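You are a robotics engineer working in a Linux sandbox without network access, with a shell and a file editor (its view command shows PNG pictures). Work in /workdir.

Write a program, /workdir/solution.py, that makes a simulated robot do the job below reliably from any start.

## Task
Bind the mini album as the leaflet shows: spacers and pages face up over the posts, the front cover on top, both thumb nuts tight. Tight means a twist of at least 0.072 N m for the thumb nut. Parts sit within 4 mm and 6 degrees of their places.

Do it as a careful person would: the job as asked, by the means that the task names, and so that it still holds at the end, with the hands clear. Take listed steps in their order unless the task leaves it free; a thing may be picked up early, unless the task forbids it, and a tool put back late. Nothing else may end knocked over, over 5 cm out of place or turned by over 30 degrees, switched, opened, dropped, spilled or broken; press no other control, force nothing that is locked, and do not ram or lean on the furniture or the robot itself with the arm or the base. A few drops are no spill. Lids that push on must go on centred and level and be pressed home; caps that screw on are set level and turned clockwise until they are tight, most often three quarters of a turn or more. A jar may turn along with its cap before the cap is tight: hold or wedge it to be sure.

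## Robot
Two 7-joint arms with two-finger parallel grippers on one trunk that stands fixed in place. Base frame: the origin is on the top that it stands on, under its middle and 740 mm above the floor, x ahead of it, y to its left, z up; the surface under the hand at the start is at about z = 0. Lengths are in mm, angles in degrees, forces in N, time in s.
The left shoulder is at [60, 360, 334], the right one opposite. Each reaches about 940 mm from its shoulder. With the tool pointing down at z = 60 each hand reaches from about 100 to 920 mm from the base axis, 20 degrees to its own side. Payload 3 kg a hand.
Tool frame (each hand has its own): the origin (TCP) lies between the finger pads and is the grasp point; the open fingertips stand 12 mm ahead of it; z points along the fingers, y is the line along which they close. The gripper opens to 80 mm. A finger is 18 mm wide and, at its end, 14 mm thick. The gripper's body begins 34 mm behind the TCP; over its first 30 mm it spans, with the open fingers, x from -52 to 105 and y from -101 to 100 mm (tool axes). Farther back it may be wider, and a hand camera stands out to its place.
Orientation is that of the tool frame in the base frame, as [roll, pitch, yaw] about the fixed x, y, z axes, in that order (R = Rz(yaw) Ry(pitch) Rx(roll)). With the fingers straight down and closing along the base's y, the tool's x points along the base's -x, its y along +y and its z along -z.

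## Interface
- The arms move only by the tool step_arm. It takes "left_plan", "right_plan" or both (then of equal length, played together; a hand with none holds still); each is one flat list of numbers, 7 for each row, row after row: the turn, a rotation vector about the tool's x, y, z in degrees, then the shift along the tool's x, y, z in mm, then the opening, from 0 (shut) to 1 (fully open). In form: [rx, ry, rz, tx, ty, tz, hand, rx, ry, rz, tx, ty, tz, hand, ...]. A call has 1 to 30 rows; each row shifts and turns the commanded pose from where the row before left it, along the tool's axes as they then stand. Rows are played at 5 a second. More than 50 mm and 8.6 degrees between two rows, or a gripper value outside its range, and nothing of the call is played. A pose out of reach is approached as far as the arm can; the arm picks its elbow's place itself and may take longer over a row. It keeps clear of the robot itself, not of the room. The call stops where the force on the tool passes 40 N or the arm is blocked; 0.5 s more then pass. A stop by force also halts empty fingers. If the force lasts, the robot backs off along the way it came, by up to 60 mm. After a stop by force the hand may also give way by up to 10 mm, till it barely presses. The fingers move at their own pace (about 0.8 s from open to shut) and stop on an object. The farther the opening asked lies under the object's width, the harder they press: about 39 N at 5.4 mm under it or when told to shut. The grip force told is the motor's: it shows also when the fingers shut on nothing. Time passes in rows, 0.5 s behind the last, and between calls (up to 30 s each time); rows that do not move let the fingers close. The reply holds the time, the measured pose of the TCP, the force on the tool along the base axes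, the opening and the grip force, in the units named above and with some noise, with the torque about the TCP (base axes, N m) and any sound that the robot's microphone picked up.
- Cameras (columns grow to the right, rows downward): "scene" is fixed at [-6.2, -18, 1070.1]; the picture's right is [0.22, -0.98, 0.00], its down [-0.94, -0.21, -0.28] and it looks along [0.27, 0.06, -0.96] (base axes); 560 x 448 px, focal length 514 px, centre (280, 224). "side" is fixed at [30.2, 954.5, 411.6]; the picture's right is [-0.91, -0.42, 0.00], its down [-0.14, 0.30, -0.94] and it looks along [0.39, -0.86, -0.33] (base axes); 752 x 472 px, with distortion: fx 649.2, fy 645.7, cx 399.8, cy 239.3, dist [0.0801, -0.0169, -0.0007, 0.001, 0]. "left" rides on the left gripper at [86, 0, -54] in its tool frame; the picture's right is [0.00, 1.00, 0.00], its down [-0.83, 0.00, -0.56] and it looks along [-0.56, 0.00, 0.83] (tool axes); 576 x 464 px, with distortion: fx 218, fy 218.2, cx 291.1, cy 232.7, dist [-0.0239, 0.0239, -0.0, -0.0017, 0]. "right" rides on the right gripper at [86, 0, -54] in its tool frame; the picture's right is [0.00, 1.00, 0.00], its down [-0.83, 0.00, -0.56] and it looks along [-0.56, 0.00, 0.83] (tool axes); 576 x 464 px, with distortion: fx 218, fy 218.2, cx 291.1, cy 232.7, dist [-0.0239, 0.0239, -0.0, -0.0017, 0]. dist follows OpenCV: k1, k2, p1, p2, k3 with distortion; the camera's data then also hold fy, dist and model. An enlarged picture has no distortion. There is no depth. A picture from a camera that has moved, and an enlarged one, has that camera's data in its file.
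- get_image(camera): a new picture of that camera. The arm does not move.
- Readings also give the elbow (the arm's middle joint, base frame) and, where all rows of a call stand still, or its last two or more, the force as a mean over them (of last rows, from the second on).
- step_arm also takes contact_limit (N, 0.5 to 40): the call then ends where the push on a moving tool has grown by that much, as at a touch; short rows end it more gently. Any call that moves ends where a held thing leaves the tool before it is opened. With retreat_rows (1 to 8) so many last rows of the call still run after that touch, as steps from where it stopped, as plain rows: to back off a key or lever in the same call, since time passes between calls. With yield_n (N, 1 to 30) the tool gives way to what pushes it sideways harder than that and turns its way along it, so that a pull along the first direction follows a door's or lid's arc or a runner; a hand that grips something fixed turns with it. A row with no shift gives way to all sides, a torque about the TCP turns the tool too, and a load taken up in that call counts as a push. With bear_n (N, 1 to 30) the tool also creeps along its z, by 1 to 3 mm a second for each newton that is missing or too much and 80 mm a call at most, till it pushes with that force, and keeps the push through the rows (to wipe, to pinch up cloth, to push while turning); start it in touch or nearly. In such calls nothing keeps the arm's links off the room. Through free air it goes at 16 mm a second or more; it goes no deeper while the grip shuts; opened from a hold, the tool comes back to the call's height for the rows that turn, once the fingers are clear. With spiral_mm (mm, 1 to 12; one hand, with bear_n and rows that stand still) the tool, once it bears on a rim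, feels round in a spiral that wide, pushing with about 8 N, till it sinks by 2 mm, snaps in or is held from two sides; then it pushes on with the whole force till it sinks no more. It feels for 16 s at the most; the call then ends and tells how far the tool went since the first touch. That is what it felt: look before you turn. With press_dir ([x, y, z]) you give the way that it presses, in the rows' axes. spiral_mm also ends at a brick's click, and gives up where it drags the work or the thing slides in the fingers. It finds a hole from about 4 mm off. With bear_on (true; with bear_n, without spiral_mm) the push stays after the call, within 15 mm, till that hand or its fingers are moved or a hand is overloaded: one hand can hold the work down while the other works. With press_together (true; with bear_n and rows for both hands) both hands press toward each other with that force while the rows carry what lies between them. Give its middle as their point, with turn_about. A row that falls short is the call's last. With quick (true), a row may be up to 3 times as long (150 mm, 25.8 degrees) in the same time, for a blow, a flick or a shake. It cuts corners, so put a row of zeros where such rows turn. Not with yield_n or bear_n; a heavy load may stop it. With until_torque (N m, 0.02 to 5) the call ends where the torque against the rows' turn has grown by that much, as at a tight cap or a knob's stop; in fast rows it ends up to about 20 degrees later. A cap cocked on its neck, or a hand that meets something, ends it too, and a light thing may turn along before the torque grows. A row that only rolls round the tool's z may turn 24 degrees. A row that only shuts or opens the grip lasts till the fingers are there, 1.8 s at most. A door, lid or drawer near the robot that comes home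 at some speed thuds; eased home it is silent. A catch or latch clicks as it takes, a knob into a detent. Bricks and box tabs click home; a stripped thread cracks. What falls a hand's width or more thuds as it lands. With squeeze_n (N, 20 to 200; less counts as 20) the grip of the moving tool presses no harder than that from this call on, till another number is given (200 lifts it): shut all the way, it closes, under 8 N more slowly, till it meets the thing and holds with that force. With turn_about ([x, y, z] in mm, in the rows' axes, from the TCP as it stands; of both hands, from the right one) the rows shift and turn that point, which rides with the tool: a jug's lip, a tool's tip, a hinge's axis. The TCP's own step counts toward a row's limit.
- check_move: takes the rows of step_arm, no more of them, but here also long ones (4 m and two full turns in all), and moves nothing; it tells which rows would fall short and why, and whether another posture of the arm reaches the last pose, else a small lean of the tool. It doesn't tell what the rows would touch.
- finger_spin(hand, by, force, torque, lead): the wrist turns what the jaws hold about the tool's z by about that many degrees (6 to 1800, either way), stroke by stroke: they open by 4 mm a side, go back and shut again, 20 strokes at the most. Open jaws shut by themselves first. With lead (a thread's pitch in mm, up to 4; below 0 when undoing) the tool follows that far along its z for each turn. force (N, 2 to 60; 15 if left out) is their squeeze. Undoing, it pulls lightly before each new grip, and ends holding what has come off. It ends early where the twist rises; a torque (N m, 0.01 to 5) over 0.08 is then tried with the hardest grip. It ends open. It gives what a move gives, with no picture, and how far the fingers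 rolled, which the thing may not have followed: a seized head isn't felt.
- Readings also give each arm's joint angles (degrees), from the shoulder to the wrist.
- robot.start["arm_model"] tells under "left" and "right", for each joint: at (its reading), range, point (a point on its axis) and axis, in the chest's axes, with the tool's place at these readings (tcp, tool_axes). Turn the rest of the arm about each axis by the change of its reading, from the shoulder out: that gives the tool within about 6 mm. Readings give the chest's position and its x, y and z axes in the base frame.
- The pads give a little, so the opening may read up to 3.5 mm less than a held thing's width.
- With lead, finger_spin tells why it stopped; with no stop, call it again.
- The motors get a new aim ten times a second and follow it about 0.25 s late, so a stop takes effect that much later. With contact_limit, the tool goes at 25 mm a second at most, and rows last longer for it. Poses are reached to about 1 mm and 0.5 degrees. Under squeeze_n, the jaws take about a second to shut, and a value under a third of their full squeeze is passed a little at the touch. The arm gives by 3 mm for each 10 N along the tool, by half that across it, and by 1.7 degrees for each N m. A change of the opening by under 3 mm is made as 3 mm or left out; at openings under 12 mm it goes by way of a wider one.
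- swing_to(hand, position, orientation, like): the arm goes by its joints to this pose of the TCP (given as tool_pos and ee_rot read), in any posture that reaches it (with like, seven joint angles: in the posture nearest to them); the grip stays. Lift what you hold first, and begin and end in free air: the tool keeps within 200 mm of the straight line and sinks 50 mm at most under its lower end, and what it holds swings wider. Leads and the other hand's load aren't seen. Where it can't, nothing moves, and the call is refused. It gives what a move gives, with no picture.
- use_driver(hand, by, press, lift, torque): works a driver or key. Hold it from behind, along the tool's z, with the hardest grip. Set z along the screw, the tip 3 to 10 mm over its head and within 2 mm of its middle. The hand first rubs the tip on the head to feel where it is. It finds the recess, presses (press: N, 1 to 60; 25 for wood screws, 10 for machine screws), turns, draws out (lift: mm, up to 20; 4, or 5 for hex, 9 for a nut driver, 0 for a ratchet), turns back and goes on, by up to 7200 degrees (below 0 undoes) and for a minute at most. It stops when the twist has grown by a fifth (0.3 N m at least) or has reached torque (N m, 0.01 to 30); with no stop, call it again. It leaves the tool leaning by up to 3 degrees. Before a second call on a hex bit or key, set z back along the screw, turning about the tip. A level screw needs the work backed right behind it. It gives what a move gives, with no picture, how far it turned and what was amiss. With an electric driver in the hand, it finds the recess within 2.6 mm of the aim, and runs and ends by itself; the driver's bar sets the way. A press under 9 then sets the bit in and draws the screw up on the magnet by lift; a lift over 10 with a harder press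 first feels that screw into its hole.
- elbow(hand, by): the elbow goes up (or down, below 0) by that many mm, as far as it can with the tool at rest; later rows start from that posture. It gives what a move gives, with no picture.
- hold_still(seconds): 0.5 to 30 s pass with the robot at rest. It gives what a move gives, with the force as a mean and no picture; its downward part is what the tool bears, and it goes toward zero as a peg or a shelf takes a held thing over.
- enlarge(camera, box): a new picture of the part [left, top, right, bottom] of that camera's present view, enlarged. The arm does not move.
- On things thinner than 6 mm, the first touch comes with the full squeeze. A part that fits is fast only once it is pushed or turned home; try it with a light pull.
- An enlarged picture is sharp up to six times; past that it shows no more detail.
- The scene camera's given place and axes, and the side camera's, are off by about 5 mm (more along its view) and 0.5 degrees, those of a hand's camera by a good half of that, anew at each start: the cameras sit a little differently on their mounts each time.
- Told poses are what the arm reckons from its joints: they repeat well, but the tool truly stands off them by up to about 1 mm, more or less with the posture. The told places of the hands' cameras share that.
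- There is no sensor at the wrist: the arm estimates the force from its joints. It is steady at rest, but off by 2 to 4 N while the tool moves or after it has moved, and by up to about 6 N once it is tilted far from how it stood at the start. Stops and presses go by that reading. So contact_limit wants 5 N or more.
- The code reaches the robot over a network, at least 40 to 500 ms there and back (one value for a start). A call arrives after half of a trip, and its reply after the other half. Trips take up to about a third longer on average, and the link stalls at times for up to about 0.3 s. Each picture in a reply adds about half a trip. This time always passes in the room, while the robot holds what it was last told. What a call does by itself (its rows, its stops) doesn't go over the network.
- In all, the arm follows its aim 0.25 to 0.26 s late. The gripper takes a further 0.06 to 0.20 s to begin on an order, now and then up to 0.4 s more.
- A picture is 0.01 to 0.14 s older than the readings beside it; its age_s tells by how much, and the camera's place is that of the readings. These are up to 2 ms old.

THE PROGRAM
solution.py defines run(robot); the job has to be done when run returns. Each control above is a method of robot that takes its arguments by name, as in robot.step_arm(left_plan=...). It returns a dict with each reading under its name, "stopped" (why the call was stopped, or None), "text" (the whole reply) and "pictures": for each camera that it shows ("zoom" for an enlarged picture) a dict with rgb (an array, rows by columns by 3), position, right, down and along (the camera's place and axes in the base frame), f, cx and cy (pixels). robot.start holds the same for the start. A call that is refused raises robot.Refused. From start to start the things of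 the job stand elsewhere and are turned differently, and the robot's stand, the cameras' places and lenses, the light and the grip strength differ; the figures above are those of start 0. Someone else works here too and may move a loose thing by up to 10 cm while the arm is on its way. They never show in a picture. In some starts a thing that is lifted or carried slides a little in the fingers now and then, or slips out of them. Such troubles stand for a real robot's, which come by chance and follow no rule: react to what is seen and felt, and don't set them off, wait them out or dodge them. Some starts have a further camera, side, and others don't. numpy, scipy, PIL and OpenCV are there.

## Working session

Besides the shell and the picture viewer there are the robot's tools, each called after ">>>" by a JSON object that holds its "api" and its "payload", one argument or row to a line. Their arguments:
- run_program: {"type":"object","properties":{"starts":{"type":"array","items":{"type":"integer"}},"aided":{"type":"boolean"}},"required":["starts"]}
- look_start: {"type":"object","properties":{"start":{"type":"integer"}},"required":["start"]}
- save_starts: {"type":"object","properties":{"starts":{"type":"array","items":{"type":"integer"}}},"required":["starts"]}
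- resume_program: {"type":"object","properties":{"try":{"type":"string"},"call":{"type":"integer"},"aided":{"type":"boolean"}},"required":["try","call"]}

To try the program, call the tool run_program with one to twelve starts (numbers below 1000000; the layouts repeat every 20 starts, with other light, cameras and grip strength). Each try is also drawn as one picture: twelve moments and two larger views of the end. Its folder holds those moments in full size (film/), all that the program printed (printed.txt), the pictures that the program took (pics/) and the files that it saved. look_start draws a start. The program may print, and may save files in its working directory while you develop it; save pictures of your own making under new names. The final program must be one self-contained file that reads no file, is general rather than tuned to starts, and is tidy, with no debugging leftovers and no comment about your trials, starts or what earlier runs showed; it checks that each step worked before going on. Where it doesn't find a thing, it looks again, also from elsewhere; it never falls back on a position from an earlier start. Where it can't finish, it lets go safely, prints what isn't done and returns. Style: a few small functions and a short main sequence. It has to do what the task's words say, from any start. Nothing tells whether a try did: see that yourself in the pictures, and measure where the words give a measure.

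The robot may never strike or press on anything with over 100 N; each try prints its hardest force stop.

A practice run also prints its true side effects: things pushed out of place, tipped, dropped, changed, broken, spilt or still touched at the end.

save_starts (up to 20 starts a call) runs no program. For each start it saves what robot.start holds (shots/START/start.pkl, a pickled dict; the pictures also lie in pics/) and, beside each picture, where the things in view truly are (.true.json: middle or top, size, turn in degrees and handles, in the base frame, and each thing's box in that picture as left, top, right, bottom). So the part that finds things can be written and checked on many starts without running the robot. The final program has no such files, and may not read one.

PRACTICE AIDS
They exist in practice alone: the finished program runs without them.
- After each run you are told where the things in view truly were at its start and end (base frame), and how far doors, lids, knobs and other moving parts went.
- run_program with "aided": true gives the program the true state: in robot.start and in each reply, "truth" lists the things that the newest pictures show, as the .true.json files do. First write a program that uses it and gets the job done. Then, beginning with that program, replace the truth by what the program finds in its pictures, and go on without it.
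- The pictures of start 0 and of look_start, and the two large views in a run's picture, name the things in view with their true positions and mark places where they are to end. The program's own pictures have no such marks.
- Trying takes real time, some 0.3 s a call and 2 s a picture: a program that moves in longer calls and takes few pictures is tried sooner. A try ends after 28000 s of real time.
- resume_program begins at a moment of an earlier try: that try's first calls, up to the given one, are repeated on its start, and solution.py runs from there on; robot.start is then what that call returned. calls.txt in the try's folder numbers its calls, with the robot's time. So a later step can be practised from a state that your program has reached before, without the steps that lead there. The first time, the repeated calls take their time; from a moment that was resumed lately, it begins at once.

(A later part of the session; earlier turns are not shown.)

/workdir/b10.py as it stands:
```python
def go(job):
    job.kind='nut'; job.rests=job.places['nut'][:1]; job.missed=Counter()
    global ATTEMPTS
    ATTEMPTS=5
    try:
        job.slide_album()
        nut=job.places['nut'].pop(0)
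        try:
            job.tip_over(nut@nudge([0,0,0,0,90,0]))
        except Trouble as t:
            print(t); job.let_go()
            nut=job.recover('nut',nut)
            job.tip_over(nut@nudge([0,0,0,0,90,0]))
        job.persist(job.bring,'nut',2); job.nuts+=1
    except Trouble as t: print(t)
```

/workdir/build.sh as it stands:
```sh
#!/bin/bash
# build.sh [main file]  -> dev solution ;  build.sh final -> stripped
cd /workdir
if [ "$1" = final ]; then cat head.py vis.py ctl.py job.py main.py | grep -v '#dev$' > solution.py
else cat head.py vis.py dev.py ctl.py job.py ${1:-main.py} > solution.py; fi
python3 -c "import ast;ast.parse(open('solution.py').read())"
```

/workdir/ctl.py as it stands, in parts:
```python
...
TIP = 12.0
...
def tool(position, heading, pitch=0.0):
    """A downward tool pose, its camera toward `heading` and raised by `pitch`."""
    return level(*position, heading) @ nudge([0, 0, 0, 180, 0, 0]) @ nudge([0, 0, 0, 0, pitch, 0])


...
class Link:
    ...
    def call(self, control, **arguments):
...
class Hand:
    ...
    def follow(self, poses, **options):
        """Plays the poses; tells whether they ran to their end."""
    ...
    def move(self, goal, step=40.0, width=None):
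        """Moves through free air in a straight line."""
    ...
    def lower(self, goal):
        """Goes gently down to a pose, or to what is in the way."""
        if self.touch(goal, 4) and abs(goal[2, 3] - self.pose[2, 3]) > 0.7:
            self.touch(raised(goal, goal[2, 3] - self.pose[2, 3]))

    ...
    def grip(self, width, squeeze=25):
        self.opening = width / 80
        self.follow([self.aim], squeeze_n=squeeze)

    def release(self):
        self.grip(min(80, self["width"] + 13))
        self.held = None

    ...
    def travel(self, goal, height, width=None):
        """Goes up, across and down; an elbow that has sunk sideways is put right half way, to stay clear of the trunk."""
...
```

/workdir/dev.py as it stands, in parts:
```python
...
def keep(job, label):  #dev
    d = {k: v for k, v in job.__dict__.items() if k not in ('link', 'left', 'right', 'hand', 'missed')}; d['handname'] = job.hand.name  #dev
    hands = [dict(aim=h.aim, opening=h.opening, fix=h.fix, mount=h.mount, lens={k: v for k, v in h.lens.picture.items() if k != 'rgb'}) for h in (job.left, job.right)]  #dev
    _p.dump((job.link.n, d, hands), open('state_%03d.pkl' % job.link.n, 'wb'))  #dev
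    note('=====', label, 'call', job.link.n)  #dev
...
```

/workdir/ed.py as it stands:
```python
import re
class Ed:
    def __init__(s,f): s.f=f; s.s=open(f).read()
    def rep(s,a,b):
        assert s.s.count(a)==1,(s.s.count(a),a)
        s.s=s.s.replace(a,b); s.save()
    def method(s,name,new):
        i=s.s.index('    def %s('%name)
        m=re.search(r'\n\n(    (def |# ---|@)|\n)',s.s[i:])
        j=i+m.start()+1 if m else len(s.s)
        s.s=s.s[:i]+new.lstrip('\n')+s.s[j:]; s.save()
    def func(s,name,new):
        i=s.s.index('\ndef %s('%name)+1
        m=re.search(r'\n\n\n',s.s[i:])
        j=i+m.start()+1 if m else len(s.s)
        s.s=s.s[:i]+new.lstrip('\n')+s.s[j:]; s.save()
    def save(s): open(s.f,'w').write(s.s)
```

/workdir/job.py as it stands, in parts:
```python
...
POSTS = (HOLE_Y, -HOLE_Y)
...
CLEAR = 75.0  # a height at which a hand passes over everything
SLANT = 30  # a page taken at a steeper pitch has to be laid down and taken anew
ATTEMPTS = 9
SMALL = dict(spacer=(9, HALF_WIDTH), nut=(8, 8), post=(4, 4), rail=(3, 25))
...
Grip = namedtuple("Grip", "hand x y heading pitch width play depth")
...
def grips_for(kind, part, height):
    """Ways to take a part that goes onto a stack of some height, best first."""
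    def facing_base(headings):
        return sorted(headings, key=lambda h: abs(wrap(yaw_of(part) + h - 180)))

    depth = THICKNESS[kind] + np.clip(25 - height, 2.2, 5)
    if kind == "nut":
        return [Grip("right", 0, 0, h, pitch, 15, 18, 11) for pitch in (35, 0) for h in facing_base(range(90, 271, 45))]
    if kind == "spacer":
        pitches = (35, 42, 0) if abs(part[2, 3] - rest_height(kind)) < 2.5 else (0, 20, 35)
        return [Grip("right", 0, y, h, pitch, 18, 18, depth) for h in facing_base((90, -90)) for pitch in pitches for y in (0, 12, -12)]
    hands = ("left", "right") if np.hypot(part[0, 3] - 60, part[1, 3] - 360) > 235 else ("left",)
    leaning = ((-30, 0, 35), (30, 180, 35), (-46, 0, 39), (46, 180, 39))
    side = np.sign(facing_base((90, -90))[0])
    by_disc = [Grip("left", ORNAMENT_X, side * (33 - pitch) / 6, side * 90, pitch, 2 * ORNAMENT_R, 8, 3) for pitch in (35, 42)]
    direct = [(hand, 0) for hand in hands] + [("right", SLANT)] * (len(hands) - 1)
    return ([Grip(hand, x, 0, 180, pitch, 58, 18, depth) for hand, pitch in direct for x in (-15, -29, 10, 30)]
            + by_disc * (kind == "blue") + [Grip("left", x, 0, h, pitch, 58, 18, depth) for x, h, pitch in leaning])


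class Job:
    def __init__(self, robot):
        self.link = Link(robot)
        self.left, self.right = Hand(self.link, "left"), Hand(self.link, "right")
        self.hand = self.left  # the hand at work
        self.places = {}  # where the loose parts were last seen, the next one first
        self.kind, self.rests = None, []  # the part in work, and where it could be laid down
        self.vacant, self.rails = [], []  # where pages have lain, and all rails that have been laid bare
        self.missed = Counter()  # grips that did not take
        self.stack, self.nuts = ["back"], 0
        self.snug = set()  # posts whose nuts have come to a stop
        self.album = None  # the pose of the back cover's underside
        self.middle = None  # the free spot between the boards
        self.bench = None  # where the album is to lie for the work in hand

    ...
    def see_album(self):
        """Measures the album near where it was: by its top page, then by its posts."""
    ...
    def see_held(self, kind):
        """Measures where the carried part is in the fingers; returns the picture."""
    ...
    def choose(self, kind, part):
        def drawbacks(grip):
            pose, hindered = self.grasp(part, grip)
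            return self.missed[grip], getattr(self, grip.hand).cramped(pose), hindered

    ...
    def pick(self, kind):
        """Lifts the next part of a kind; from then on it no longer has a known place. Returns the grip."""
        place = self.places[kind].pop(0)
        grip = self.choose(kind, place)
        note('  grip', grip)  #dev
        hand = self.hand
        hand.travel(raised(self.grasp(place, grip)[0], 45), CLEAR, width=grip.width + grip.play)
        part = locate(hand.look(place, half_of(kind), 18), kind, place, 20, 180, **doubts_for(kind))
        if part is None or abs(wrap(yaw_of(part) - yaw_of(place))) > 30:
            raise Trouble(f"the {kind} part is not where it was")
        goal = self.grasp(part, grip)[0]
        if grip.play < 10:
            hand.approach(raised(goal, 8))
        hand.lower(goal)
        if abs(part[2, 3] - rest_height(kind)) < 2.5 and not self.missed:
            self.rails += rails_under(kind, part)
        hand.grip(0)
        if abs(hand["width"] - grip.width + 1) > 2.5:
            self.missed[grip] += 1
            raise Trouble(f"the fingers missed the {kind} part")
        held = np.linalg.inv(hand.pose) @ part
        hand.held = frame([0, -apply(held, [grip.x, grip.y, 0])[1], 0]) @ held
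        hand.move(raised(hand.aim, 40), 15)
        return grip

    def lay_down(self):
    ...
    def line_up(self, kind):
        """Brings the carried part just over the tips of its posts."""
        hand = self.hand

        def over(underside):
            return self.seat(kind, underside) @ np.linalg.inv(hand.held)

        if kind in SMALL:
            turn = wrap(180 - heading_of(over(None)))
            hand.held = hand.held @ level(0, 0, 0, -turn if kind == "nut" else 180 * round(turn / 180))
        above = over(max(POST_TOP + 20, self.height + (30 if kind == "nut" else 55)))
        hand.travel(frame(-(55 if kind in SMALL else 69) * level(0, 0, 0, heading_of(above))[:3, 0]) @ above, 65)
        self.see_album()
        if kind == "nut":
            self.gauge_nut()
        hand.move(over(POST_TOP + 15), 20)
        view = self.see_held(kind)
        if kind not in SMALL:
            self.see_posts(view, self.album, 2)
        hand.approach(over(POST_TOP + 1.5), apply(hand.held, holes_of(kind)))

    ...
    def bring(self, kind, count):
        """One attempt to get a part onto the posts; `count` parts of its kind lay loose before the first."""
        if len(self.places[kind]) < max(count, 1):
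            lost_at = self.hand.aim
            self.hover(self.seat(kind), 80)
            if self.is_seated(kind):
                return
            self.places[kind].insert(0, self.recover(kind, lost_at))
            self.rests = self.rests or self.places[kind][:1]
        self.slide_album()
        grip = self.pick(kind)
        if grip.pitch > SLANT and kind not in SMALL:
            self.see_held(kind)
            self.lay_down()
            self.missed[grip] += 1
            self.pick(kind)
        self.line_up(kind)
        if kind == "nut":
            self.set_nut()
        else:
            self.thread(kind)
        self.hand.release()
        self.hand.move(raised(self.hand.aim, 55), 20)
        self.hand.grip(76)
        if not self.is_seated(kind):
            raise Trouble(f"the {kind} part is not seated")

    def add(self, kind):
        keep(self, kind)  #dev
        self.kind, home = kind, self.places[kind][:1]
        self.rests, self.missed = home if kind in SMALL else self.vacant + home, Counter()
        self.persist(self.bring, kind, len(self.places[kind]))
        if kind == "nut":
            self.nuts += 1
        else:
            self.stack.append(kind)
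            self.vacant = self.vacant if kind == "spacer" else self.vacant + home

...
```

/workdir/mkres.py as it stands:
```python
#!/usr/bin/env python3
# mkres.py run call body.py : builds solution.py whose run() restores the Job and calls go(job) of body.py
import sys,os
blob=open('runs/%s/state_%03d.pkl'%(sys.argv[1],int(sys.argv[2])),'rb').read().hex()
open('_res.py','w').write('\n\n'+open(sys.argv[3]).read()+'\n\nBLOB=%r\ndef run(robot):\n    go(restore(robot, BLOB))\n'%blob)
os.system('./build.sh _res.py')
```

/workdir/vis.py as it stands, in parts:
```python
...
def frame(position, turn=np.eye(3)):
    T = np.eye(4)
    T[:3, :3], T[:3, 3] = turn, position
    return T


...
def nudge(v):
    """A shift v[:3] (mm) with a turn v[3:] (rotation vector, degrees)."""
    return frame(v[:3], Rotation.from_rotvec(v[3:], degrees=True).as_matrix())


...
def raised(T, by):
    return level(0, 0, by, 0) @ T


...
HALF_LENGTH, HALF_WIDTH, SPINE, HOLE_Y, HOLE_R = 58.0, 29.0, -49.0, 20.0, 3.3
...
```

>>> {"api": "run_program", "payload": {
  "starts": [13,17,18,19,3,6]
}}

```text
start 13: the program ran to its end; ended at 1184 s after 447 calls; force stops 0; side effects: none; picture: runs/042_start13/film.png
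truly, at the start (base frame, mm): album back cover middle [406.0, 167.0, 18.0], turned 141.0 degrees; spacer strip middle [210.0, -58.0, 16.0], turned -85.0 degrees; pink album page middle [373.0, 402.0, 17.0], turned -90.0 degrees; spacer strip middle [214.0, -108.0, 16.0], turned -85.0 degrees; yellow album page middle [315.0, -114.0, 17.0], turned -85.0 degrees; spacer strip middle [218.0, -158.0, 16.0], turned -85.0 degrees; green album page middle [473.0, 477.0, 17.0], turned -90.0 degrees; spacer strip middle [223.0, -208.0, 16.0], turned -85.0 degrees; blue album page middle [273.0, 447.0, 17.0], turned -90.0 degrees; spacer strip middle [227.0, -258.0, 16.0], turned -85.0 degrees; album front cover middle [416.0, -121.0, 16.0], turned -85.0 degrees; thumb nut middle [326.0, -239.0, 12.0], turned 95.0 degrees; thumb nut middle [385.0, -234.0, 12.0], turned 95.0 degrees; mini album leaflet middle [643.0, 150.0, 133.0], turned -90.0 degrees; mini album parts board middle [319.0, -160.0, 7.0], turned -85.0 degrees; mini album parts board middle [373.0, 451.0, 7.0], turned -90.0 degrees
truly, at the end (base frame, mm): album back cover middle [334.0, 10.0, 18.0], turned 3.0 degrees; spacer strip middle [285.0, 8.0, 4.0], turned 3.0 degrees; pink album page middle [338.0, 11.0, 8.0], turned 3.0 degrees; spacer strip middle [285.0, 8.0, 9.0], turned 4.0 degrees; yellow album page middle [338.0, 11.0, 13.0], turned 3.0 degrees; spacer strip middle [285.0, 7.0, 14.0], turned 3.0 degrees; green album page middle [338.0, 11.0, 18.0], turned 3.0 degrees; spacer strip middle [285.0, 7.0, 19.0], turned 3.0 degrees; blue album page middle [338.0, 10.0, 23.0], turned 4.0 degrees; spacer strip middle [285.0, 7.0, 24.0], turned 3.0 degrees; album front cover middle [333.0,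 10.0, 27.0], turned 3.0 degrees; thumb nut middle [286.0, -13.0, 34.0], turned 82.0 degrees; thumb nut middle [284.0, 27.0, 34.0], turned 77.0 degrees; mini album parts board middle [373.0, 451.0, 7.0], turned -90.0 degrees
Trying again: the spacer part is not seated.
Trying again: the left hand was stopped: stopped in row 6 (left hand): the held thing left the tool; the commanded pose is now the measured one.
Trying again: the right hand was stopped: stopped in row 4 (right hand): the held thing left the tool; the commanded pose is now the measured one.
The album is bound.

start 17: the program ran to its end; ended at 1202 s after 417 calls; force stops 0; side effects: none; picture: runs/042_start17/film.png
truly, at the start (base frame, mm): album back cover middle [367.0, 38.0, 18.0], turned -109.0 degrees; spacer strip middle [234.0, -100.0, 16.0], turned -88.0 degrees; pink album page middle [364.0, 287.0, 17.0], turned -81.0 degrees; spacer strip middle [236.0, -150.0, 16.0], turned -88.0 degrees; yellow album page middle [336.0, -160.0, 17.0], turned -88.0 degrees; spacer strip middle [238.0, -200.0, 16.0], turned -88.0 degrees; green album page middle [451.0, 376.0, 17.0], turned -81.0 degrees; spacer strip middle [240.0, -250.0, 16.0], turned -88.0 degrees; blue album page middle [258.0, 316.0, 17.0], turned -81.0 degrees; spacer strip middle [242.0, -300.0, 16.0], turned -88.0 degrees; album front cover middle [437.0, -171.0, 16.0], turned -88.0 degrees; thumb nut middle [342.0, -285.0, 12.0], turned 92.0 degrees; thumb nut middle [402.0, -283.0, 12.0], turned 92.0 degrees; mini album leaflet middle [651.0, 26.0, 133.0], turned -90.0 degrees; mini album parts board middle [338.0, -206.0, 7.0], turned -88.0 degrees
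truly, at the end (base frame, mm): album back cover middle [336.0, -34.0, 18.0], turned 4.0 degrees; spacer strip middle [287.0, -38.0, 4.0], turned 4.0 degrees; pink album page middle [340.0, -34.0, 8.0], turned 5.0 degrees; spacer strip middle [287.0, -38.0, 9.0], turned 5.0 degrees; yellow album page middle [340.0, -34.0, 13.0], turned 4.0 degrees; spacer strip middle [287.0, -38.0, 14.0], turned 5.0 degrees; green album page middle [340.0, -34.0, 18.0], turned 5.0 degrees; spacer strip middle [287.0, -38.0, 19.0], turned 4.0 degrees; blue album page middle [340.0, -34.0, 23.0], turned 4.0 degrees; spacer strip middle [287.0, -38.0, 24.0], turned 4.0 degrees; album front cover middle [335.0, -35.0, 27.0], turned 4.0 degrees; thumb nut middle [289.0, -58.0, 34.0], turned 85.0 degrees; thumb nut middle [286.0, -18.0, 34.0], turned 74.0 degrees; mini album parts board middle [356.0, 335.0, 7.0], turned -81.0 degrees; mini album parts board middle [338.0, -206.0, 7.0], turned -88.0 degrees
Trying again: the nut part is not where it was.
The album is bound.

start 18: the program ran to its end; ended at 675 s after 308 calls; force stops 0; side effects: none; picture: runs/042_start18/film.png
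truly, at the start (base frame, mm): album back cover middle [364.0, 25.0, 18.0], turned -158.0 degrees; spacer strip middle [275.0, -143.0, 16.0], turned -90.0 degrees; pink album page middle [334.0, 252.0, 17.0], turned -83.0 degrees; spacer strip middle [275.0, -193.0, 16.0], turned -90.0 degrees; yellow album page middle [375.0, -207.0, 17.0], turned -90.0 degrees; spacer strip middle [275.0, -243.0, 16.0], turned -90.0 degrees; green album page middle [424.0, 338.0, 17.0], turned -83.0 degrees; spacer strip middle [276.0, -293.0, 16.0], turned -90.0 degrees; blue album page middle [229.0, 284.0, 17.0], turned -83.0 degrees; spacer strip middle [276.0, -343.0, 16.0], turned -90.0 degrees; album front cover middle [475.0, -222.0, 16.0], turned -90.0 degrees; thumb nut middle [385.0, -350.0, 12.0], turned 34.0 degrees; thumb nut middle [436.0, -333.0, 12.0], turned 90.0 degrees; mini album leaflet middle [638.0, 50.0, 133.0], turned -90.0 degrees; mini album parts board middle [375.0, -253.0, 7.0], turned -90.0 degrees; mini album parts board middle [328.0, 300.0, 7.0], turned -83.0 degrees
truly, at the end (base frame, mm): album back cover middle [336.0, 36.0, 18.0], turned -90.0 degrees; spacer strip middle [336.0, 85.0, 5.0], turned -90.0 degrees; pink album page middle [334.0, 252.0, 17.0], turned -84.0 degrees; spacer strip middle [275.0, -193.0, 16.0], turned -90.0 degrees; yellow album page middle [375.0, -207.0, 17.0], turned -90.0 degrees; spacer strip middle [275.0, -243.0, 16.0], turned -90.0 degrees; green album page middle [424.0, 338.0, 17.0], turned -83.0 degrees; spacer strip middle [276.0, -293.0, 16.0], turned -90.0 degrees; blue album page middle [229.0, 284.0, 17.0], turned -83.0 degrees; spacer strip middle [276.0, -343.0, 16.0], turned -90.0 degrees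; album front cover middle [475.0, -222.0, 16.0], turned -90.0 degrees; thumb nut middle [385.0, -350.0, 12.0], turned 34.0 degrees; thumb nut middle [436.0, -333.0, 12.0], turned 90.0 degrees; mini album parts board middle [375.0, -253.0, 7.0], turned -90.0 degrees; mini album parts board middle [328.0, 300.0, 7.0], turned -83.0 degrees
Trying again: the album is not where it was.
Trying again: the album is not where it was.
Trying again: the album is not where it was.
Trying again: the album is not where it was.
Trying again: the album is not where it was.
Trying again: the album is not where it was.
Trying again: the album is not where it was.
Trying again: the album is not where it was.
Not done: the album is not where it was. Not on the posts: pink, spacer, yellow, spacer, green, spacer, blue, spacer, front, nut, nut. The nuts are not both tight.

start 19: the program ran to its end; ended at 1040 s after 397 calls; force stops 0; side effects: none; picture: runs/042_start19/film.png
truly, at the start (base frame, mm): album back cover middle [345.0, 13.0, 18.0], turned -152.0 degrees; spacer strip middle [266.0, -107.0, 16.0], turned -96.0 degrees; pink album page middle [366.0, 279.0, 17.0], turned -89.0 degrees; spacer strip middle [261.0, -157.0, 16.0], turned -96.0 degrees; yellow album page middle [359.0, -181.0, 17.0], turned -96.0 degrees; spacer strip middle [256.0, -206.0, 16.0], turned -96.0 degrees; green album page middle [465.0, 356.0, 17.0], turned -89.0 degrees; spacer strip middle [251.0, -256.0, 16.0], turned -96.0 degrees; blue album page middle [266.0, 322.0, 17.0], turned -89.0 degrees; spacer strip middle [246.0, -306.0, 16.0], turned -96.0 degrees; album front cover middle [457.0, -207.0, 16.0], turned -96.0 degrees; thumb nut middle [352.0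, -277.0, 12.0], turned 2.0 degrees; thumb nut middle [391.0, -293.0, 12.0], turned -126.0 degrees; mini album leaflet middle [636.0, 99.0, 133.0], turned -88.0 degrees; mini album parts board middle [354.0, -227.0, 7.0], turned -96.0 degrees; mini album parts board middle [366.0, 328.0, 7.0], turned -89.0 degrees
truly, at the end (base frame, mm): album back cover middle [330.0, -57.0, 18.0], turned -3.0 degrees; spacer strip middle [281.0, -53.0, 4.0], turned -4.0 degrees; pink album page middle [334.0, -56.0, 8.0], turned -3.0 degrees; spacer strip middle [281.0, -53.0, 9.0], turned -4.0 degrees; yellow album page middle [334.0, -57.0, 13.0], turned -3.0 degrees; spacer strip middle [281.0, -54.0, 14.0], turned -4.0 degrees; green album page middle [334.0, -57.0, 18.0], turned -3.0 degrees; spacer strip middle [281.0, -54.0, 19.0], turned -3.0 degrees; blue album page middle [333.0, -57.0, 23.0], turned -3.0 degrees; spacer strip middle [281.0, -54.0, 24.0], turned -3.0 degrees; album front cover middle [329.0, -57.0, 27.0], turned -3.0 degrees; thumb nut middle [282.0, -34.0, 34.0], turned -20.0 degrees; thumb nut middle [280.0, -74.0, 34.0], turned -152.0 degrees; mini album parts board middle [354.0, -231.0, 7.0], turned -95.0 degrees; mini album parts board middle [366.0, 328.0, 7.0], turned -89.0 degrees
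The album is bound.

start 3: the program ran to its end; ended at 1250 s after 411 calls; force stops 0; side effects: none; picture: runs/042_start3/film.png
truly, at the start (base frame, mm): album back cover middle [351.0, 61.0, 18.0], turned 68.0 degrees; spacer strip middle [263.0, -129.0, 16.0], turned -87.0 degrees; pink album page middle [324.0, 267.0, 17.0], turned -79.0 degrees; spacer strip middle [266.0, -179.0, 16.0], turned -87.0 degrees; yellow album page middle [366.0, -188.0, 17.0], turned -87.0 degrees; spacer strip middle [268.0, -229.0, 16.0], turned -87.0 degrees; green album page middle [408.0, 359.0, 17.0], turned -79.0 degrees; spacer strip middle [270.0, -279.0, 16.0], turned -87.0 degrees; blue album page middle [217.0, 292.0, 17.0], turned -79.0 degrees; spacer strip middle [272.0, -329.0, 16.0], turned -87.0 degrees; album front cover middle [467.0, -200.0, 16.0], turned -87.0 degrees; thumb nut middle [372.0, -314.0, 12.0], turned 93.0 degrees; thumb nut middle [444.0, -326.0, 12.0], turned 1.0 degrees; mini album leaflet middle [642.0, 41.0, 133.0], turned -89.0 degrees; mini album parts board middle [368.0, -234.0, 7.0], turned -87.0 degrees; mini album parts board middle [315.0, 315.0, 7.0], turned -79.0 degrees
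truly, at the end (base frame, mm): album back cover middle [333.0, -66.0, 18.0], turned 1.0 degrees; spacer strip middle [284.0, -67.0, 4.0], turned 2.0 degrees; pink album page middle [337.0, -65.0, 8.0], turned 2.0 degrees; spacer strip middle [284.0, -67.0, 9.0], turned 1.0 degrees; yellow album page middle [337.0, -67.0, 13.0], turned 1.0 degrees; spacer strip middle [284.0, -68.0, 14.0], turned 1.0 degrees; green album page middle [337.0, -67.0, 18.0], turned 0.0 degrees; spacer strip middle [284.0, -67.0, 19.0], turned 0.0 degrees; blue album page middle [337.0, -67.0, 23.0], turned 0.0 degrees; spacer strip middle [284.0, -68.0, 24.0], turned 0.0 degrees; album front cover middle [333.0, -67.0, 27.0], turned 1.0 degrees; thumb nut middle [284.0, -47.0, 34.0], turned 76.0 degrees; thumb nut middle [285.0, -87.0, 34.0], turned -11.0 degrees; mini album parts board middle [369.0, -236.0, 7.0], turned -87.0 degrees; mini album parts board middle [315.0, 315.0, 7.0], turned -79.0 degrees
The album is bound.

start 6: the program ran to its end; ended at 1391 s after 460 calls; force stops 0; side effects: none; picture: runs/042_start6/film.png
truly, at the start (base frame, mm): album back cover middle [293.0, 118.0, 18.0], turned 3.0 degrees; spacer strip middle [218.0, -45.0, 16.0], turned -100.0 degrees; pink album page middle [312.0, 429.0, 17.0], turned -87.0 degrees; spacer strip middle [210.0, -95.0, 16.0], turned -100.0 degrees; yellow album page middle [306.0, -126.0, 17.0], turned -100.0 degrees; spacer strip middle [201.0, -144.0, 16.0], turned -100.0 degrees; green album page middle [409.0, 508.0, 17.0], turned -87.0 degrees; spacer strip middle [193.0, -193.0, 16.0], turned -100.0 degrees; blue album page middle [210.0, 469.0, 17.0], turned -87.0 degrees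; spacer strip middle [184.0, -243.0, 16.0], turned -100.0 degrees; album front cover middle [402.0, -158.0, 16.0], turned -100.0 degrees; thumb nut middle [304.0, -256.0, 12.0], turned 66.0 degrees; thumb nut middle [344.0, -260.0, 12.0], turned 80.0 degrees; mini album leaflet middle [585.0, 210.0, 133.0], turned -89.0 degrees; mini album parts board middle [298.0, -171.0, 7.0], turned -100.0 degrees; mini album parts board middle [310.0, 478.0, 7.0], turned -87.0 degrees
truly, at the end (base frame, mm): album back cover middle [340.0, -3.0, 18.0], turned -5.0 degrees; spacer strip middle [292.0, 2.0, 4.0], turned -6.0 degrees; pink album page middle [345.0, -4.0, 8.0], turned -6.0 degrees; spacer strip middle [292.0, 2.0, 9.0], turned -6.0 degrees; yellow album page middle [344.0, -4.0, 13.0], turned -6.0 degrees; spacer strip middle [292.0, 2.0, 14.0], turned -6.0 degrees; green album page middle [344.0, -4.0, 18.0], turned -6.0 degrees; spacer strip middle [292.0, 2.0, 19.0], turned -6.0 degrees; blue album page middle [344.0, -4.0, 23.0], turned -6.0 degrees; spacer strip middle [292.0, 1.0, 24.0], turned -6.0 degrees; album front cover middle [340.0, -4.0, 27.0], turned -5.0 degrees; thumb nut middle [293.0, 21.0, 34.0], turned 49.0 degrees; thumb nut middle [290.0, -18.0, 34.0], turned 59.0 degrees; mini album leaflet middle [585.0, 210.0, 133.0], turned -89.0 degrees; mini album parts board middle [310.0, 478.0, 7.0], turned -87.0 degrees
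The album is bound.
```

```bash
cd /workdir && sed -n '/===== pink/,$p' runs/042_start18/log.txt | cut -c1-150 | head -42;  grep -B22 -A22 "!!!!! the spacer part is not seated" runs/042_start13/log.txt | cut -c1-170
```

```text
===== pink call 59
#60 step_arm R  [336.9, 84.8, 100.1] [1.3, -1.6, -1.0] 76.30 0.10 -0.02 [27, 31, 24, 115, 16, 60, 40]
#61 step_arm R  [521.3, -469.9, 301.7] [-0.5, 0.2, 0.6] 76.30 0.00 -0.18 [-6, -11, -7, 135, -2, 55, -12]
#62 check_move L  every row is in reach
  grip Grip(hand='left', x=30, y=0, heading=180, pitch=0, width=58, play=18, depth=np.float64(7.0))
#63 step_arm L  [338.1, 225.9, 74.7] [2.2, -0.3, -0.2] 76.00 0.10 -0.05 [8, 0, 18, 171, 1, 8, -59]
#64 step_arm L  [338.2, 226.0, 66.2] [1.5, -1.0, -0.6] 76.00 0.00 0.15 [7, 3, 17, 171, -5, 6, -55]
#65 enlarge L 
   locate pink None colour 0.99 agree 0.96 [334.1 255.0 17.1 y-83.2 t0.0]
#66 step_arm L {'contact_limit': 7} [338.3, 225.3, 22.2] [0.1, -1.0, 0.4] 76.00 0.00 -0.14 [24, 15, -3, 168, -20, -3, -43]
#67 step_arm L {'squeeze_n': 25} [338.3, 225.2, 22.2] [0.2, -0.8, 0.1] 57.30 22.40 -0.17 [24, 15, -3, 168, -20, -3, -43]
#68 step_arm L  [338.3, 224.4, 61.8] [1.1, -1.3, -0.9] 57.30 23.00 -0.13 [8, 4, 15, 171, -11, 5, -50]
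#69 step_arm L  [337.9, 224.9, 65.0] [1.0, -1.4, 0.0] 57.30 22.40 -0.11 [7, 3, 17, 171, -8, 6, -52]
#70 step_arm L  [336.9, -62.7, 69.5] [0.6, -0.1, -0.2] 57.30 22.50 -0.04 [32, 23, 22, 135, -20, 24, -18]
#71 enlarge L 
   locate back 0 colour -0.31 agree 0.00 None
!!!!! the album is not where it was
#72 check_move L  every row is in reach
#73 step_arm L  [337.1, -62.4, 75.2] [1.4, -0.7, -0.8] 57.30 22.50 -0.14 [32, 22, 22, 135, -20, 25, -19]
#74 step_arm L  [338.0, 225.8, 75.6] [1.8, -1.0, -0.9] 57.30 22.40 -0.18 [3, 0, 23, 172, 1, 9, -59]
#75 step_arm L  [338.1, 225.7, 46.5] [1.8, -1.0, 0.5] 57.30 22.60 -0.06 [11, 9, 8, 169, -24, 2, -41]
#76 step_arm L {'contact_limit': 7} [338.0, 225.9, 22.3] [0.6, -1.0, 0.6] 57.30 22.40 0.06 [23, 16, -5, 167, -28, -3, -37] stopped in row 8 (left hand
#77 step_arm L {'squeeze_n': 25} [337.9, 225.9, 22.2] [0.6, -0.9, -0.1] 70.20 0.00 0.05 [23, 16, -5, 167, -28, -3, -37]
#78 step_arm L  [337.8, 225.2, 66.8] [0.6, -1.9, -0.2] 70.20 0.10 -0.29 [-2, 3, 25, 171, -9, 7, -52]
#79 step_arm L  [338.0, 226.1, 89.7] [1.0, -2.0, -0.6] 70.20 0.00 -0.13 [0, -4, 30, 172, 11, 12, -66]
#80 step_arm L  [338.6, 225.7, 99.5] [1.3, -1.3, -1.1] 70.20 0.10 -0.03 [1, -7, 29, 172, 14, 15, -68]
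#81 step_arm L  [530.2, 499.4, 349.3] [0.3, -1.1, 0.3] 70.20 0.00 -0.13 [-38, -11, 20, 128, 4, 63, 0]
#82 swing_to L  [530.2, 499.2, 348.8] [1.7, -1.6, -0.1] 70.20 0.00 -0.06 [-27, -11, 10, 128, 2, 62, 2]
#83 step_arm R  [419.9, 36.5, 127.5] [0.0, 0.2, -1.0] 80.00 0.00 0.05 [23, 30, 20, 109, 13, 68, 35]
#84 enlarge R 
  candidate 0.96 [334.8 36.9 3.0 y-88.0 t0.0]
#85 step_arm R  [382.7, 36.6, 100.5] [0.1, -1.8, -0.2] 80.00 0.10 -0.02 [24, 30, 21, 116, 14, 62, 35]
#86 step_arm R  [382.3, 36.3, 73.7] [-0.1, -0.1, 0.2] 80.00 0.20 -0.10 [24, 33, 20, 116, 14, 59, 34]
#87 enlarge R 
   locate back None colour 0.98 agree 1.00 [335.7 36.6 3.6 y-89.6 t0.0]
#88 step_arm R  [382.4, 36.6, 100.3] [-0.4, -0.1, -0.6] 80.00 0.10 0.15 [24, 30, 21, 116, 14, 62, 35]
#89 step_arm R  [521.5, -470.1, 301.4] [-0.4, 0.7, 0.8] 80.00 0.10 -0.10 [-6, -10, -7, 135, -2, 55, -12]
#90 check_move L  every row is in reach
  grip Grip(hand='left', x=30, y=0, heading=180, pitch=0, width=58, play=18, depth=np.float64(7.0))
#91 step_arm L  [338.0, 225.4, 75.5] [1.5, -1.2, 0.3] 76.20 0.00 0.14 [6, 0, 19, 172, -1, 8, -57]
#92 step_arm L  [338.3, 225.2, 67.4] [0.7, -1.4, -0.2] 76.20 0.00 -0.12 [6, 3, 18, 171, -8, 6, -52]
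#93 enlarge L 
  posts 0.91 [0.4 -0.0 0.0 y-0.3 t0.0] album [335.0 156.2 0.4 y-89.5 t0.0]
#144 step_arm R  [332.7, 204.8, 61.8] [1.5, -3.2, -0.1] 17.30 20.50 -0.19 [49, 47, 9, 90, 24, 66, 42]
#145 enlarge R 
   locate spacer None colour 0.76 agree 0.84 [333.5 205.1 55.1 y-88.6 t0.2]
  in hand change [-0.3 0.1 0.4 y0.8 t0.0]
#146 step_arm R  [332.8, 204.8, 48.5] [0.8, -2.8, -0.2] 17.30 20.30 -0.08 [49, 48, 9, 90, 25, 65, 42]
  approach miss [1.03, 0.09, 0.1]
#147 step_arm R  [333.1, 205.3, 48.7] [1.0, -2.8, -0.7] 17.30 19.60 0.14 [49, 48, 9, 90, 24, 65, 42]
  approach miss [0.71, -0.42, -0.1]
#148 step_arm R  [333.5, 204.2, 49.2] [1.4, -3.7, 0.1] 17.30 20.00 0.01 [49, 48, 9, 90, 24, 65, 42]
  approach miss [0.31, 0.68, -0.6]
#149 step_arm R  [333.7, 204.7, 49.2] [2.6, -3.1, 0.0] 17.30 19.80 0.01 [49, 48, 9, 90, 24, 65, 42]
  approach miss [0.11, 0.18, -0.6]
#150 step_arm R {'contact_limit': 7} [333.8, 204.7, 29.9] [0.9, -3.2, -1.1] 17.30 19.90 0.19 [49, 51, 9, 89, 24, 64, 41]
  underside 19.80 19.50 True
#151 step_arm R {'squeeze_n': 25} [333.8, 204.7, 29.9] [1.0, -3.3, -1.1] 30.30 0.00 0.19 [49, 51, 9, 89, 24, 64, 41]
#152 step_arm R  [333.7, 204.6, 84.3] [1.2, -5.4, -1.7] 30.30 0.10 -0.43 [49, 44, 10, 91, 24, 67, 43]
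#153 step_arm R {'squeeze_n': 25} [333.7, 204.6, 84.2] [1.2, -5.5, -1.7] 75.80 0.00 -0.42 [49, 44, 10, 91, 24, 67, 43]
#154 enlarge R 
   locate spacer 0 colour 0.83 agree 0.70 [337.3 205.5 12.3 y-89.3 t0.0]
  seated [-0.3 2.7 -4.1 y0.2 t0.0]
  posts 0.95 [-0.4 -2.7 0.0 y-0.1 t0.0] album [335.1 156.9 0.4 y-89.4 t0.0]
!!!!! the spacer part is not seated
#155 step_arm R  [333.3, 204.5, 91.2] [2.3, -4.9, -1.8] 75.80 0.10 -0.43 [48, 44, 10, 91, 24, 68, 43]
#156 step_arm R  [333.4, 205.3, 101.5] [0.9, -4.8, -2.1] 75.80 0.10 -0.27 [50, 42, 8, 91, 25, 69, 43]
#157 step_arm R  [518.9, -469.9, 301.1] [0.0, -2.4, 0.1] 75.80 0.00 -0.02 [15, -12, -28, 136, -7, 56, -8]
#158 swing_to R  [518.9, -469.7, 301.3] [1.4, -4.0, -0.2] 75.80 0.00 0.16 [-16, -11, 2, 136, 1, 55, -14]
#159 step_arm L  [380.0, 205.9, 100.2] [1.9, -1.5, 0.9] 79.90 0.00 0.09 [-6, 13, 26, 142, 8, 58, 15]
#160 step_arm L  [380.4, 206.0, 82.5] [1.3, -0.9, 1.1] 79.90 0.10 0.04 [-5, 16, 25, 142, 6, 56, 16]
#161 enlarge L 
   locate spacer None colour 0.85 agree 0.90 [332.9 203.2 16.0 y-89.7 t0.0]
  seated [2.7 -1.8 -0.4 y-0.3 t0.0]
  posts 0.98 [-0.5 0.2 0.0 y-0.1 t0.0] album [333.2 154.7 0.4 y-89.8 t0.0]
===== green call 161
#162 check_move L  every row is in reach
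  grip Grip(hand='left', x=-15, y=0, heading=180, pitch=0, width=58, play=18, depth=np.float64(7.0))
#163 step_arm L  [468.1, 494.7, 75.7] [1.3, -1.0, 0.6] 76.20 0.00 0.00 [-40, 13, 19, 150, -14, 18, -96]
#164 step_arm L  [467.8, 494.3, 66.6] [1.3, -1.2, 1.0] 76.20 0.00 0.00 [-39, 15, 18, 150, -16, 16, -95]
#165 enlarge L 
   locate green None colour 0.97 agree 0.90 [472.5 479.5 16.6 y-89.5 t0.0]
#166 step_arm L {'contact_limit': 7} [472.9, 495.2, 21.6] [0.2, -0.4, 0.8] 76.20 0.10 0.03 [-34, 24, 11, 146, -23, 11, -91]
#167 step_arm L {'squeeze_n': 25} [472.8, 495.2, 21.6] [0.2, -0.4, 0.9] 57.50 20.60 0.03 [-34, 24, 11, 146, -23, 11, -91]
#168 step_arm L  [472.7, 495.0, 61.6] [1.7, -0.1, -0.3] 57.50 19.80 0.05 [-39, 16, 17, 148, -17, 17, -95]
#169 step_arm L  [472.5, 495.0, 64.4] [2.0, 0.4, -0.7] 57.50 19.30 -0.03 [-39, 16, 18, 149, -17, 17, -96]
#170 step_arm L  [333.9, 102.3, 78.0] [2.4, -0.7, -1.2] 57.50 19.80 -0.09 [4, 8, 35, 159, -19, 15, -33]
```

```bash
cd /workdir && python3 - <<'EOF'
from ed import Ed
e=Ed('job.py')
e.rep('''    direct = [(hand, 0) for hand in hands] + [("right", SLANT)] * (len(hands) - 1)
    return ([Grip(hand, x, 0, 180, pitch, 58, 18, depth) for hand, pitch in direct for x in (-15, -29, 10, 30)]
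            + by_disc * (kind == "blue") + [Grip("left", x, 0, h, pitch, 58, 18, depth) for x, h, pitch in leaning])''',
'''    upright = [Grip(hand, x, 0, 180, 0, 58, 18, depth) for x in (-15, -29, 10, 30) for hand in hands]
    far = [Grip("right", -15, 0, 180, SLANT, 58, 18, depth)] * (len(hands) - 1)
    return (upright[:-len(hands)] + far + upright[-len(hands):] + by_disc * (kind == "blue")
            + [Grip("left", x, 0, h, pitch, 58, 18, depth) for x, h, pitch in leaning])''')
e.rep('''SLANT = 30  # a page taken at a steeper pitch has to be laid down and taken anew
''','''SLANT = 30  # a page taken at a steeper pitch, or by its free end, has to be laid down and taken anew
''')
e.rep('''        if grip.pitch > SLANT and kind not in SMALL:
            self.see_held(kind)
            self.lay_down()
            self.missed[grip] += 1
''','''        if kind not in SMALL and (grip.pitch > SLANT or grip.x > 20):
            self.see_held(kind)
            self.lay_down()
''')
e.rep('''self.missed = Counter()  # grips that did not take''','''self.tried = Counter()  # the grips used on it; one that did not take counts twice''')
e.rep('return self.missed[grip], getattr','return self.tried[grip] // 2, getattr')
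e.rep('and not self.missed:','and not self.tried:')
e.rep('''        if abs(hand["width"] - grip.width + 1) > 2.5:
            self.missed[grip] += 1
''','''        self.tried[grip] += 1
        if abs(hand["width"] - grip.width + 1) > 2.5:
            self.tried[grip] += 1
''')
e.rep('self.rests, self.missed = home','self.rests, self.tried = home')
e.rep('''        hand.travel(frame(-(55 if kind in SMALL else 69) * level''','''        back = 55 if kind in SMALL else 54 - np.linalg.inv(hand.held)[0, 3]
        hand.travel(frame(-back * level''')
e=Ed('dev.py')
e.s=e.s.replace("'missed'","'tried'").replace('job.missed','job.tried'); e.save()
EOF
grep -n "missed" job.py dev.py; sed -i 's/job.missed/job.tried/' b10.py; sed -n '/^def grips_for/,/^class/p' job.py
```

```text
job.py:325:            raise Trouble(f"the fingers missed the {kind} part")
job.py:351:            raise Trouble("the fingers missed the fallen nut")
def grips_for(kind, part, height):
    """Ways to take a part that goes onto a stack of some height, best first."""
    def facing_base(headings):
        return sorted(headings, key=lambda h: abs(wrap(yaw_of(part) + h - 180)))

    depth = THICKNESS[kind] + np.clip(25 - height, 2.2, 5)
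    if kind == "nut":
        return [Grip("right", 0, 0, h, pitch, 15, 18, 11) for pitch in (35, 0) for h in facing_base(range(90, 271, 45))]
    if kind == "spacer":
        pitches = (35, 42, 0) if abs(part[2, 3] - rest_height(kind)) < 2.5 else (0, 20, 35)
        return [Grip("right", 0, y, h, pitch, 18, 18, depth) for h in facing_base((90, -90)) for pitch in pitches for y in (0, 12, -12)]
    hands = ("left", "right") if np.hypot(part[0, 3] - 60, part[1, 3] - 360) > 235 else ("left",)
    leaning = ((-30, 0, 35), (30, 180, 35), (-46, 0, 39), (46, 180, 39))
    side = np.sign(facing_base((90, -90))[0])
    by_disc = [Grip("left", ORNAMENT_X, side * (33 - pitch) / 6, side * 90, pitch, 2 * ORNAMENT_R, 8, 3) for pitch in (35, 42)]
    upright = [Grip(hand, x, 0, 180, 0, 58, 18, depth) for x in (-15, -29, 10, 30) for hand in hands]
    far = [Grip("right", -15, 0, 180, SLANT, 58, 18, depth)] * (len(hands) - 1)
    return (upright[:-len(hands)] + far + upright[-len(hands):] + by_disc * (kind == "blue")
            + [Grip("left", x, 0, h, pitch, 58, 18, depth) for x, h, pitch in leaning])


class Job:
```

```bash
cd /workdir && grep -h "finger_spin" runs/042_start19/log.txt | sed 's/{.*}//' | cut -c1-420; grep -h "  gap" runs/042_start19/log.txt | tr '\n' ' '; echo; grep -hio "sound[^.]*\|heard[^.]*\|crack[^.]*\|thud[^.]*" runs/04[12]*/log.txt runs/039*/log.txt | sort | uniq -c
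```

```text
#331 finger_spin R  [285.3, -29.0, 44.0] [1.9, -0.7, 0.6] 24.30 0.00 -0.10 [83, 18, -20, 153, 31, 12, 120] fingers rolled: 1130.0 strokes: 7
#338 finger_spin R  [283.7, -28.4, 45.5] [0.3, -1.1, 1.1] 24.30 0.10 -0.01 [56, 16, 0, 154, 1, 11, 27] fingers rolled: 1038.0 strokes: 8 stopped: the twist at the wrist rose to the torque asked for
#344 finger_spin R  [284.0, -29.7, 45.9] [1.6, -0.8, 0.6] 23.90 0.00 -0.01 [60, 15, -3, 154, 5, 10, 55] fingers rolled: 2.0 strokes: 2 stopped: the twist at the wrist rose to the torque asked for
#373 finger_spin R  [278.5, -70.7, 43.1] [1.3, -1.2, 1.3] 24.30 0.00 -0.02 [85, 15, -23, 158, 39, 10, 120] fingers rolled: 1140.0 strokes: 7
#380 finger_spin R  [276.3, -73.8, 44.1] [0.9, -1.5, 0.0] 24.30 0.10 0.03 [50, 13, 2, 162, -8, 5, -10] fingers rolled: 1022.0 strokes: 8 stopped: the twist at the wrist rose to the torque asked for
#386 finger_spin R  [276.1, -72.9, 45.0] [-0.2, -1.2, 0.8] 24.30 0.00 0.04 [59, 12, -4, 161, 6, 6, 70] fingers rolled: 30.0 strokes: 2 stopped: the twist at the wrist rose to the torque asked for
#392 finger_spin R  [279.9, -33.5, 45.2] [0.7, -0.9, 0.7] 23.90 0.10 -0.03 [62, 15, -5, 156, 7, 9, 59] fingers rolled: 19.0 strokes: 2 stopped: the twist at the wrist rose to the torque asked for
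  gap 5.19   gap 2.40   gap -0.02   gap 5.15   gap 2.69   gap 0.71   gap 0.63 
```

```bash
cd /workdir && ls runs/042_start19/state*; tail -4 runs/042_start19/calls.txt; tail -14 runs/042_start19/log.txt | cut -c1-150; cat > b12.py <<'EOF'
def go(job):
    job.nuts=2; hand=job.right; hand.aim=hand.pose; job.hand=hand
    job.left.aim=job.left.pose
    def truth():
        T=job.link.call('get_image',camera='scene')['truth']
        return [(t['name'][:9],t['yaw']) for t in T if 'nut' in t['name'] or 'front' in t['name']]
    for post in POSTS:
        hold=lambda: job.album @ tool([SPINE, post, job.height + TIP + 5.5], 195)
        hand.travel(raised(hold(),40),85,width=76); job.see_album(); hand.grip(30); hand.lower(hold())
        hand.grip(0,200)
        z0=job.link.call('hold_still',seconds=1)['right_ft_torque'][2]
        out=[]
        for i in range(14):
            hand.follow([hand.aim@nudge([0,0,0,0,0,1.5])]*3)
            z=job.link.call('hold_still',seconds=0.5)['right_ft_torque'][2]
            out.append(round(z-z0,3))
            if i%2==1: 
                r=job.link.call('get_image',camera='right')
                out.append([(t['name'][:9],t['yaw']) for t in r['truth'] if 'nut' in t['name'] or 'front' in t['name']])
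            if abs(z-z0)>0.2: break
        print(post,out)
        hand.release(); hand.move(raised(hand.aim,40),20)
EOF
python3 mkres.py 042_start19 $(ls runs/042_start19/state* | tail -1 | grep -o "[0-9]*\.pkl" | cut -d. -f1) b12.py
```

```text
runs/042_start19/state_028.pkl
runs/042_start19/state_059.pkl
runs/042_start19/state_081.pkl
runs/042_start19/state_105.pkl
runs/042_start19/state_129.pkl
runs/042_start19/state_152.pkl
runs/042_start19/state_173.pkl
runs/042_start19/state_199.pkl
runs/042_start19/state_238.pkl
runs/042_start19/state_259.pkl
runs/042_start19/state_288.pkl
runs/042_start19/state_325.pkl
runs/042_start19/state_345.pkl
runs/042_start19/state_368.pkl
394 1032.2 s step_arm
395 1033.6 s step_arm
396 1037.5 s step_arm
397 1039.8 s swing_to
#388 step_arm R  [277.5, -32.5, 85.5] [1.6, -1.8, 1.0] 76.00 0.00 -0.02 [59, 7, -2, 157, 1, 16, 42]
#389 enlarge R 
   locate front 0 colour 0.77 agree 0.77 [327.5 -59.4 28.2 y-5.5 t0.0]
  posts 0 [0.0 0.0 0.0 y0.0 t0.0] album [327.5 -59.4 -0.8 y-5.5 t0.0]
   locate nut None colour 0.91 agree 0.90 [279.5 -35.0 42.2 y-5.5 t0.0] grain 0.02
  gap 0.63
#390 step_arm R {'squeeze_n': 25} [277.4, -32.5, 86.0] [1.3, -1.8, 1.1] 30.00 0.10 -0.06 [59, 7, -2, 157, 1, 16, 42]
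#391 step_arm R {'contact_limit': 7} [279.6, -33.7, 45.2] [0.7, -1.6, 0.4] 30.00 0.00 0.09 [58, 15, -2, 156, 2, 9, 44]
#392 finger_spin R {'by': 1800, 'force': 15, 'torque': 0.105, 'lead': 0.8} [279.9, -33.5, 45.2] [0.7, -0.9, 0.7] 23.90 0.10 -0.03 [62, 15, -5, 156, 7,
#393 step_arm R  [279.9, -33.9, 85.2] [0.9, -0.9, 0.7] 23.90 0.00 -0.06 [65, 7, -8, 157, 3, 16, 62]
#394 step_arm R  [279.7, -34.0, 89.9] [0.4, -0.5, 0.0] 23.90 0.00 -0.07 [65, 6, -8, 157, 3, 17, 62]
#395 step_arm R  [279.7, -33.8, 99.9] [0.5, -0.2, 0.8] 23.90 0.20 -0.15 [65, 4, -8, 158, 2, 19, 63]
#396 step_arm R  [519.5, -470.8, 300.1] [0.5, 0.1, 1.0] 23.90 0.10 -0.03 [36, -16, -48, 135, -14, 56, -3]
#397 swing_to R  [519.4, -470.5, 300.2] [0.7, -0.9, 1.0] 23.90 0.10 0.09 [-16, -11, 3, 136, 1, 55, -14]
```

>>> {"api": "resume_program", "payload": {
  "try": "042_start19",
  "call": 397,
  "aided": true
}}

```text
start 19: the program ran to its end; ended at 1134 s after 88 calls; force stops 0; side effects: none; picture: runs/043_start19/film.png
truly, at the start (base frame, mm): album back cover middle [345.0, 13.0, 18.0], turned -152.0 degrees; spacer strip middle [266.0, -107.0, 16.0], turned -96.0 degrees; pink album page middle [366.0, 279.0, 17.0], turned -89.0 degrees; spacer strip middle [261.0, -157.0, 16.0], turned -96.0 degrees; yellow album page middle [359.0, -181.0, 17.0], turned -96.0 degrees; spacer strip middle [256.0, -206.0, 16.0], turned -96.0 degrees; green album page middle [465.0, 356.0, 17.0], turned -89.0 degrees; spacer strip middle [251.0, -256.0, 16.0], turned -96.0 degrees; blue album page middle [266.0, 322.0, 17.0], turned -89.0 degrees; spacer strip middle [246.0, -306.0, 16.0], turned -96.0 degrees; album front cover middle [457.0, -207.0, 16.0], turned -96.0 degrees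; thumb nut middle [352.0, -277.0, 12.0], turned 2.0 degrees; thumb nut middle [391.0, -293.0, 12.0], turned -126.0 degrees; mini album leaflet middle [636.0, 99.0, 133.0], turned -88.0 degrees; mini album parts board middle [354.0, -227.0, 7.0], turned -96.0 degrees; mini album parts board middle [366.0, 328.0, 7.0], turned -89.0 degrees
truly, at the end (base frame, mm): album back cover middle [331.0, -63.0, 18.0], turned -6.0 degrees; spacer strip middle [282.0, -58.0, 4.0], turned -6.0 degrees; pink album page middle [335.0, -63.0, 8.0], turned -6.0 degrees; spacer strip middle [282.0, -58.0, 9.0], turned -6.0 degrees; yellow album page middle [335.0, -64.0, 13.0], turned -6.0 degrees; spacer strip middle [283.0, -58.0, 14.0], turned -6.0 degrees; green album page middle [335.0, -64.0, 18.0], turned -6.0 degrees; spacer strip middle [282.0, -58.0, 19.0], turned -6.0 degrees; blue album page middle [335.0, -65.0, 23.0], turned -6.0 degrees; spacer strip middle [282.0, -59.0, 24.0], turned -6.0 degrees; album front cover middle [330.0, -64.0, 27.0], turned -6.0 degrees; thumb nut middle [284.0, -38.0, 34.0], turned -28.0 degrees; thumb nut middle [280.0, -78.0, 34.0], turned -172.0 degrees; mini album parts board middle [354.0, -236.0, 7.0], turned -95.0 degrees; mini album leaflet middle [636.0, 99.0, 133.0], turned -88.0 degrees; mini album parts board middle [366.0, 328.0, 7.0], turned -89.0 degrees
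20.0 [0.03, 0.04, [('album fro', -5.0), ('thumb nut', -24.0), ('thumb nut', -154.0)], -0.1, -0.09, [('album fro', -5.0), ('thumb nut', -25.0), ('thumb nut', -154.0)], 0.01, 0.02, [('album fro', -5.0), ('thumb nut', -26.0), ('thumb nut', -154.0)], 0.05, -0.05, [('album fro', -5.0), ('thumb nut', -26.0), ('thumb nut', -154.0)], 0.05, -0.01, [('album fro', -5.0), ('thumb nut', -26.0), ('thumb nut', -154.0)], 0.05, -0.02, [('album fro', -5.0), ('thumb nut', -27.0), ('thumb nut', -154.0)], 0.01, -0.16, [('album fro', -5.0), ('thumb nut', -27.0), ('thumb nut', -154.0)]]
-20.0 [0.0, -0.04, [('album fro', -5.0), ('thumb nut', -27.0), ('thumb nut', -156.0)], -0.03, -0.1, [('album fro', -5.0), ('thumb nut', -27.0), ('thumb nut', -159.0)], -0.1, 0.01, [('album fro', -5.0), ('thumb nut', -27.0), ('thumb nut', -161.0)], -0.01, 0.07, [('album fro', -5.0), ('thumb nut', -27.0), ('thumb nut', -164.0)], 0.05, -0.04, [('album fro', -5.0), ('thumb nut', -27.0), ('thumb nut', -167.0)], -0.1, 0.04, [('album fro', -6.0), ('thumb nut', -27.0), ('thumb nut', -169.0)], -0.04, 0.1, [('album fro', -6.0), ('thumb nut', -28.0), ('thumb nut', -172.0)]]
```

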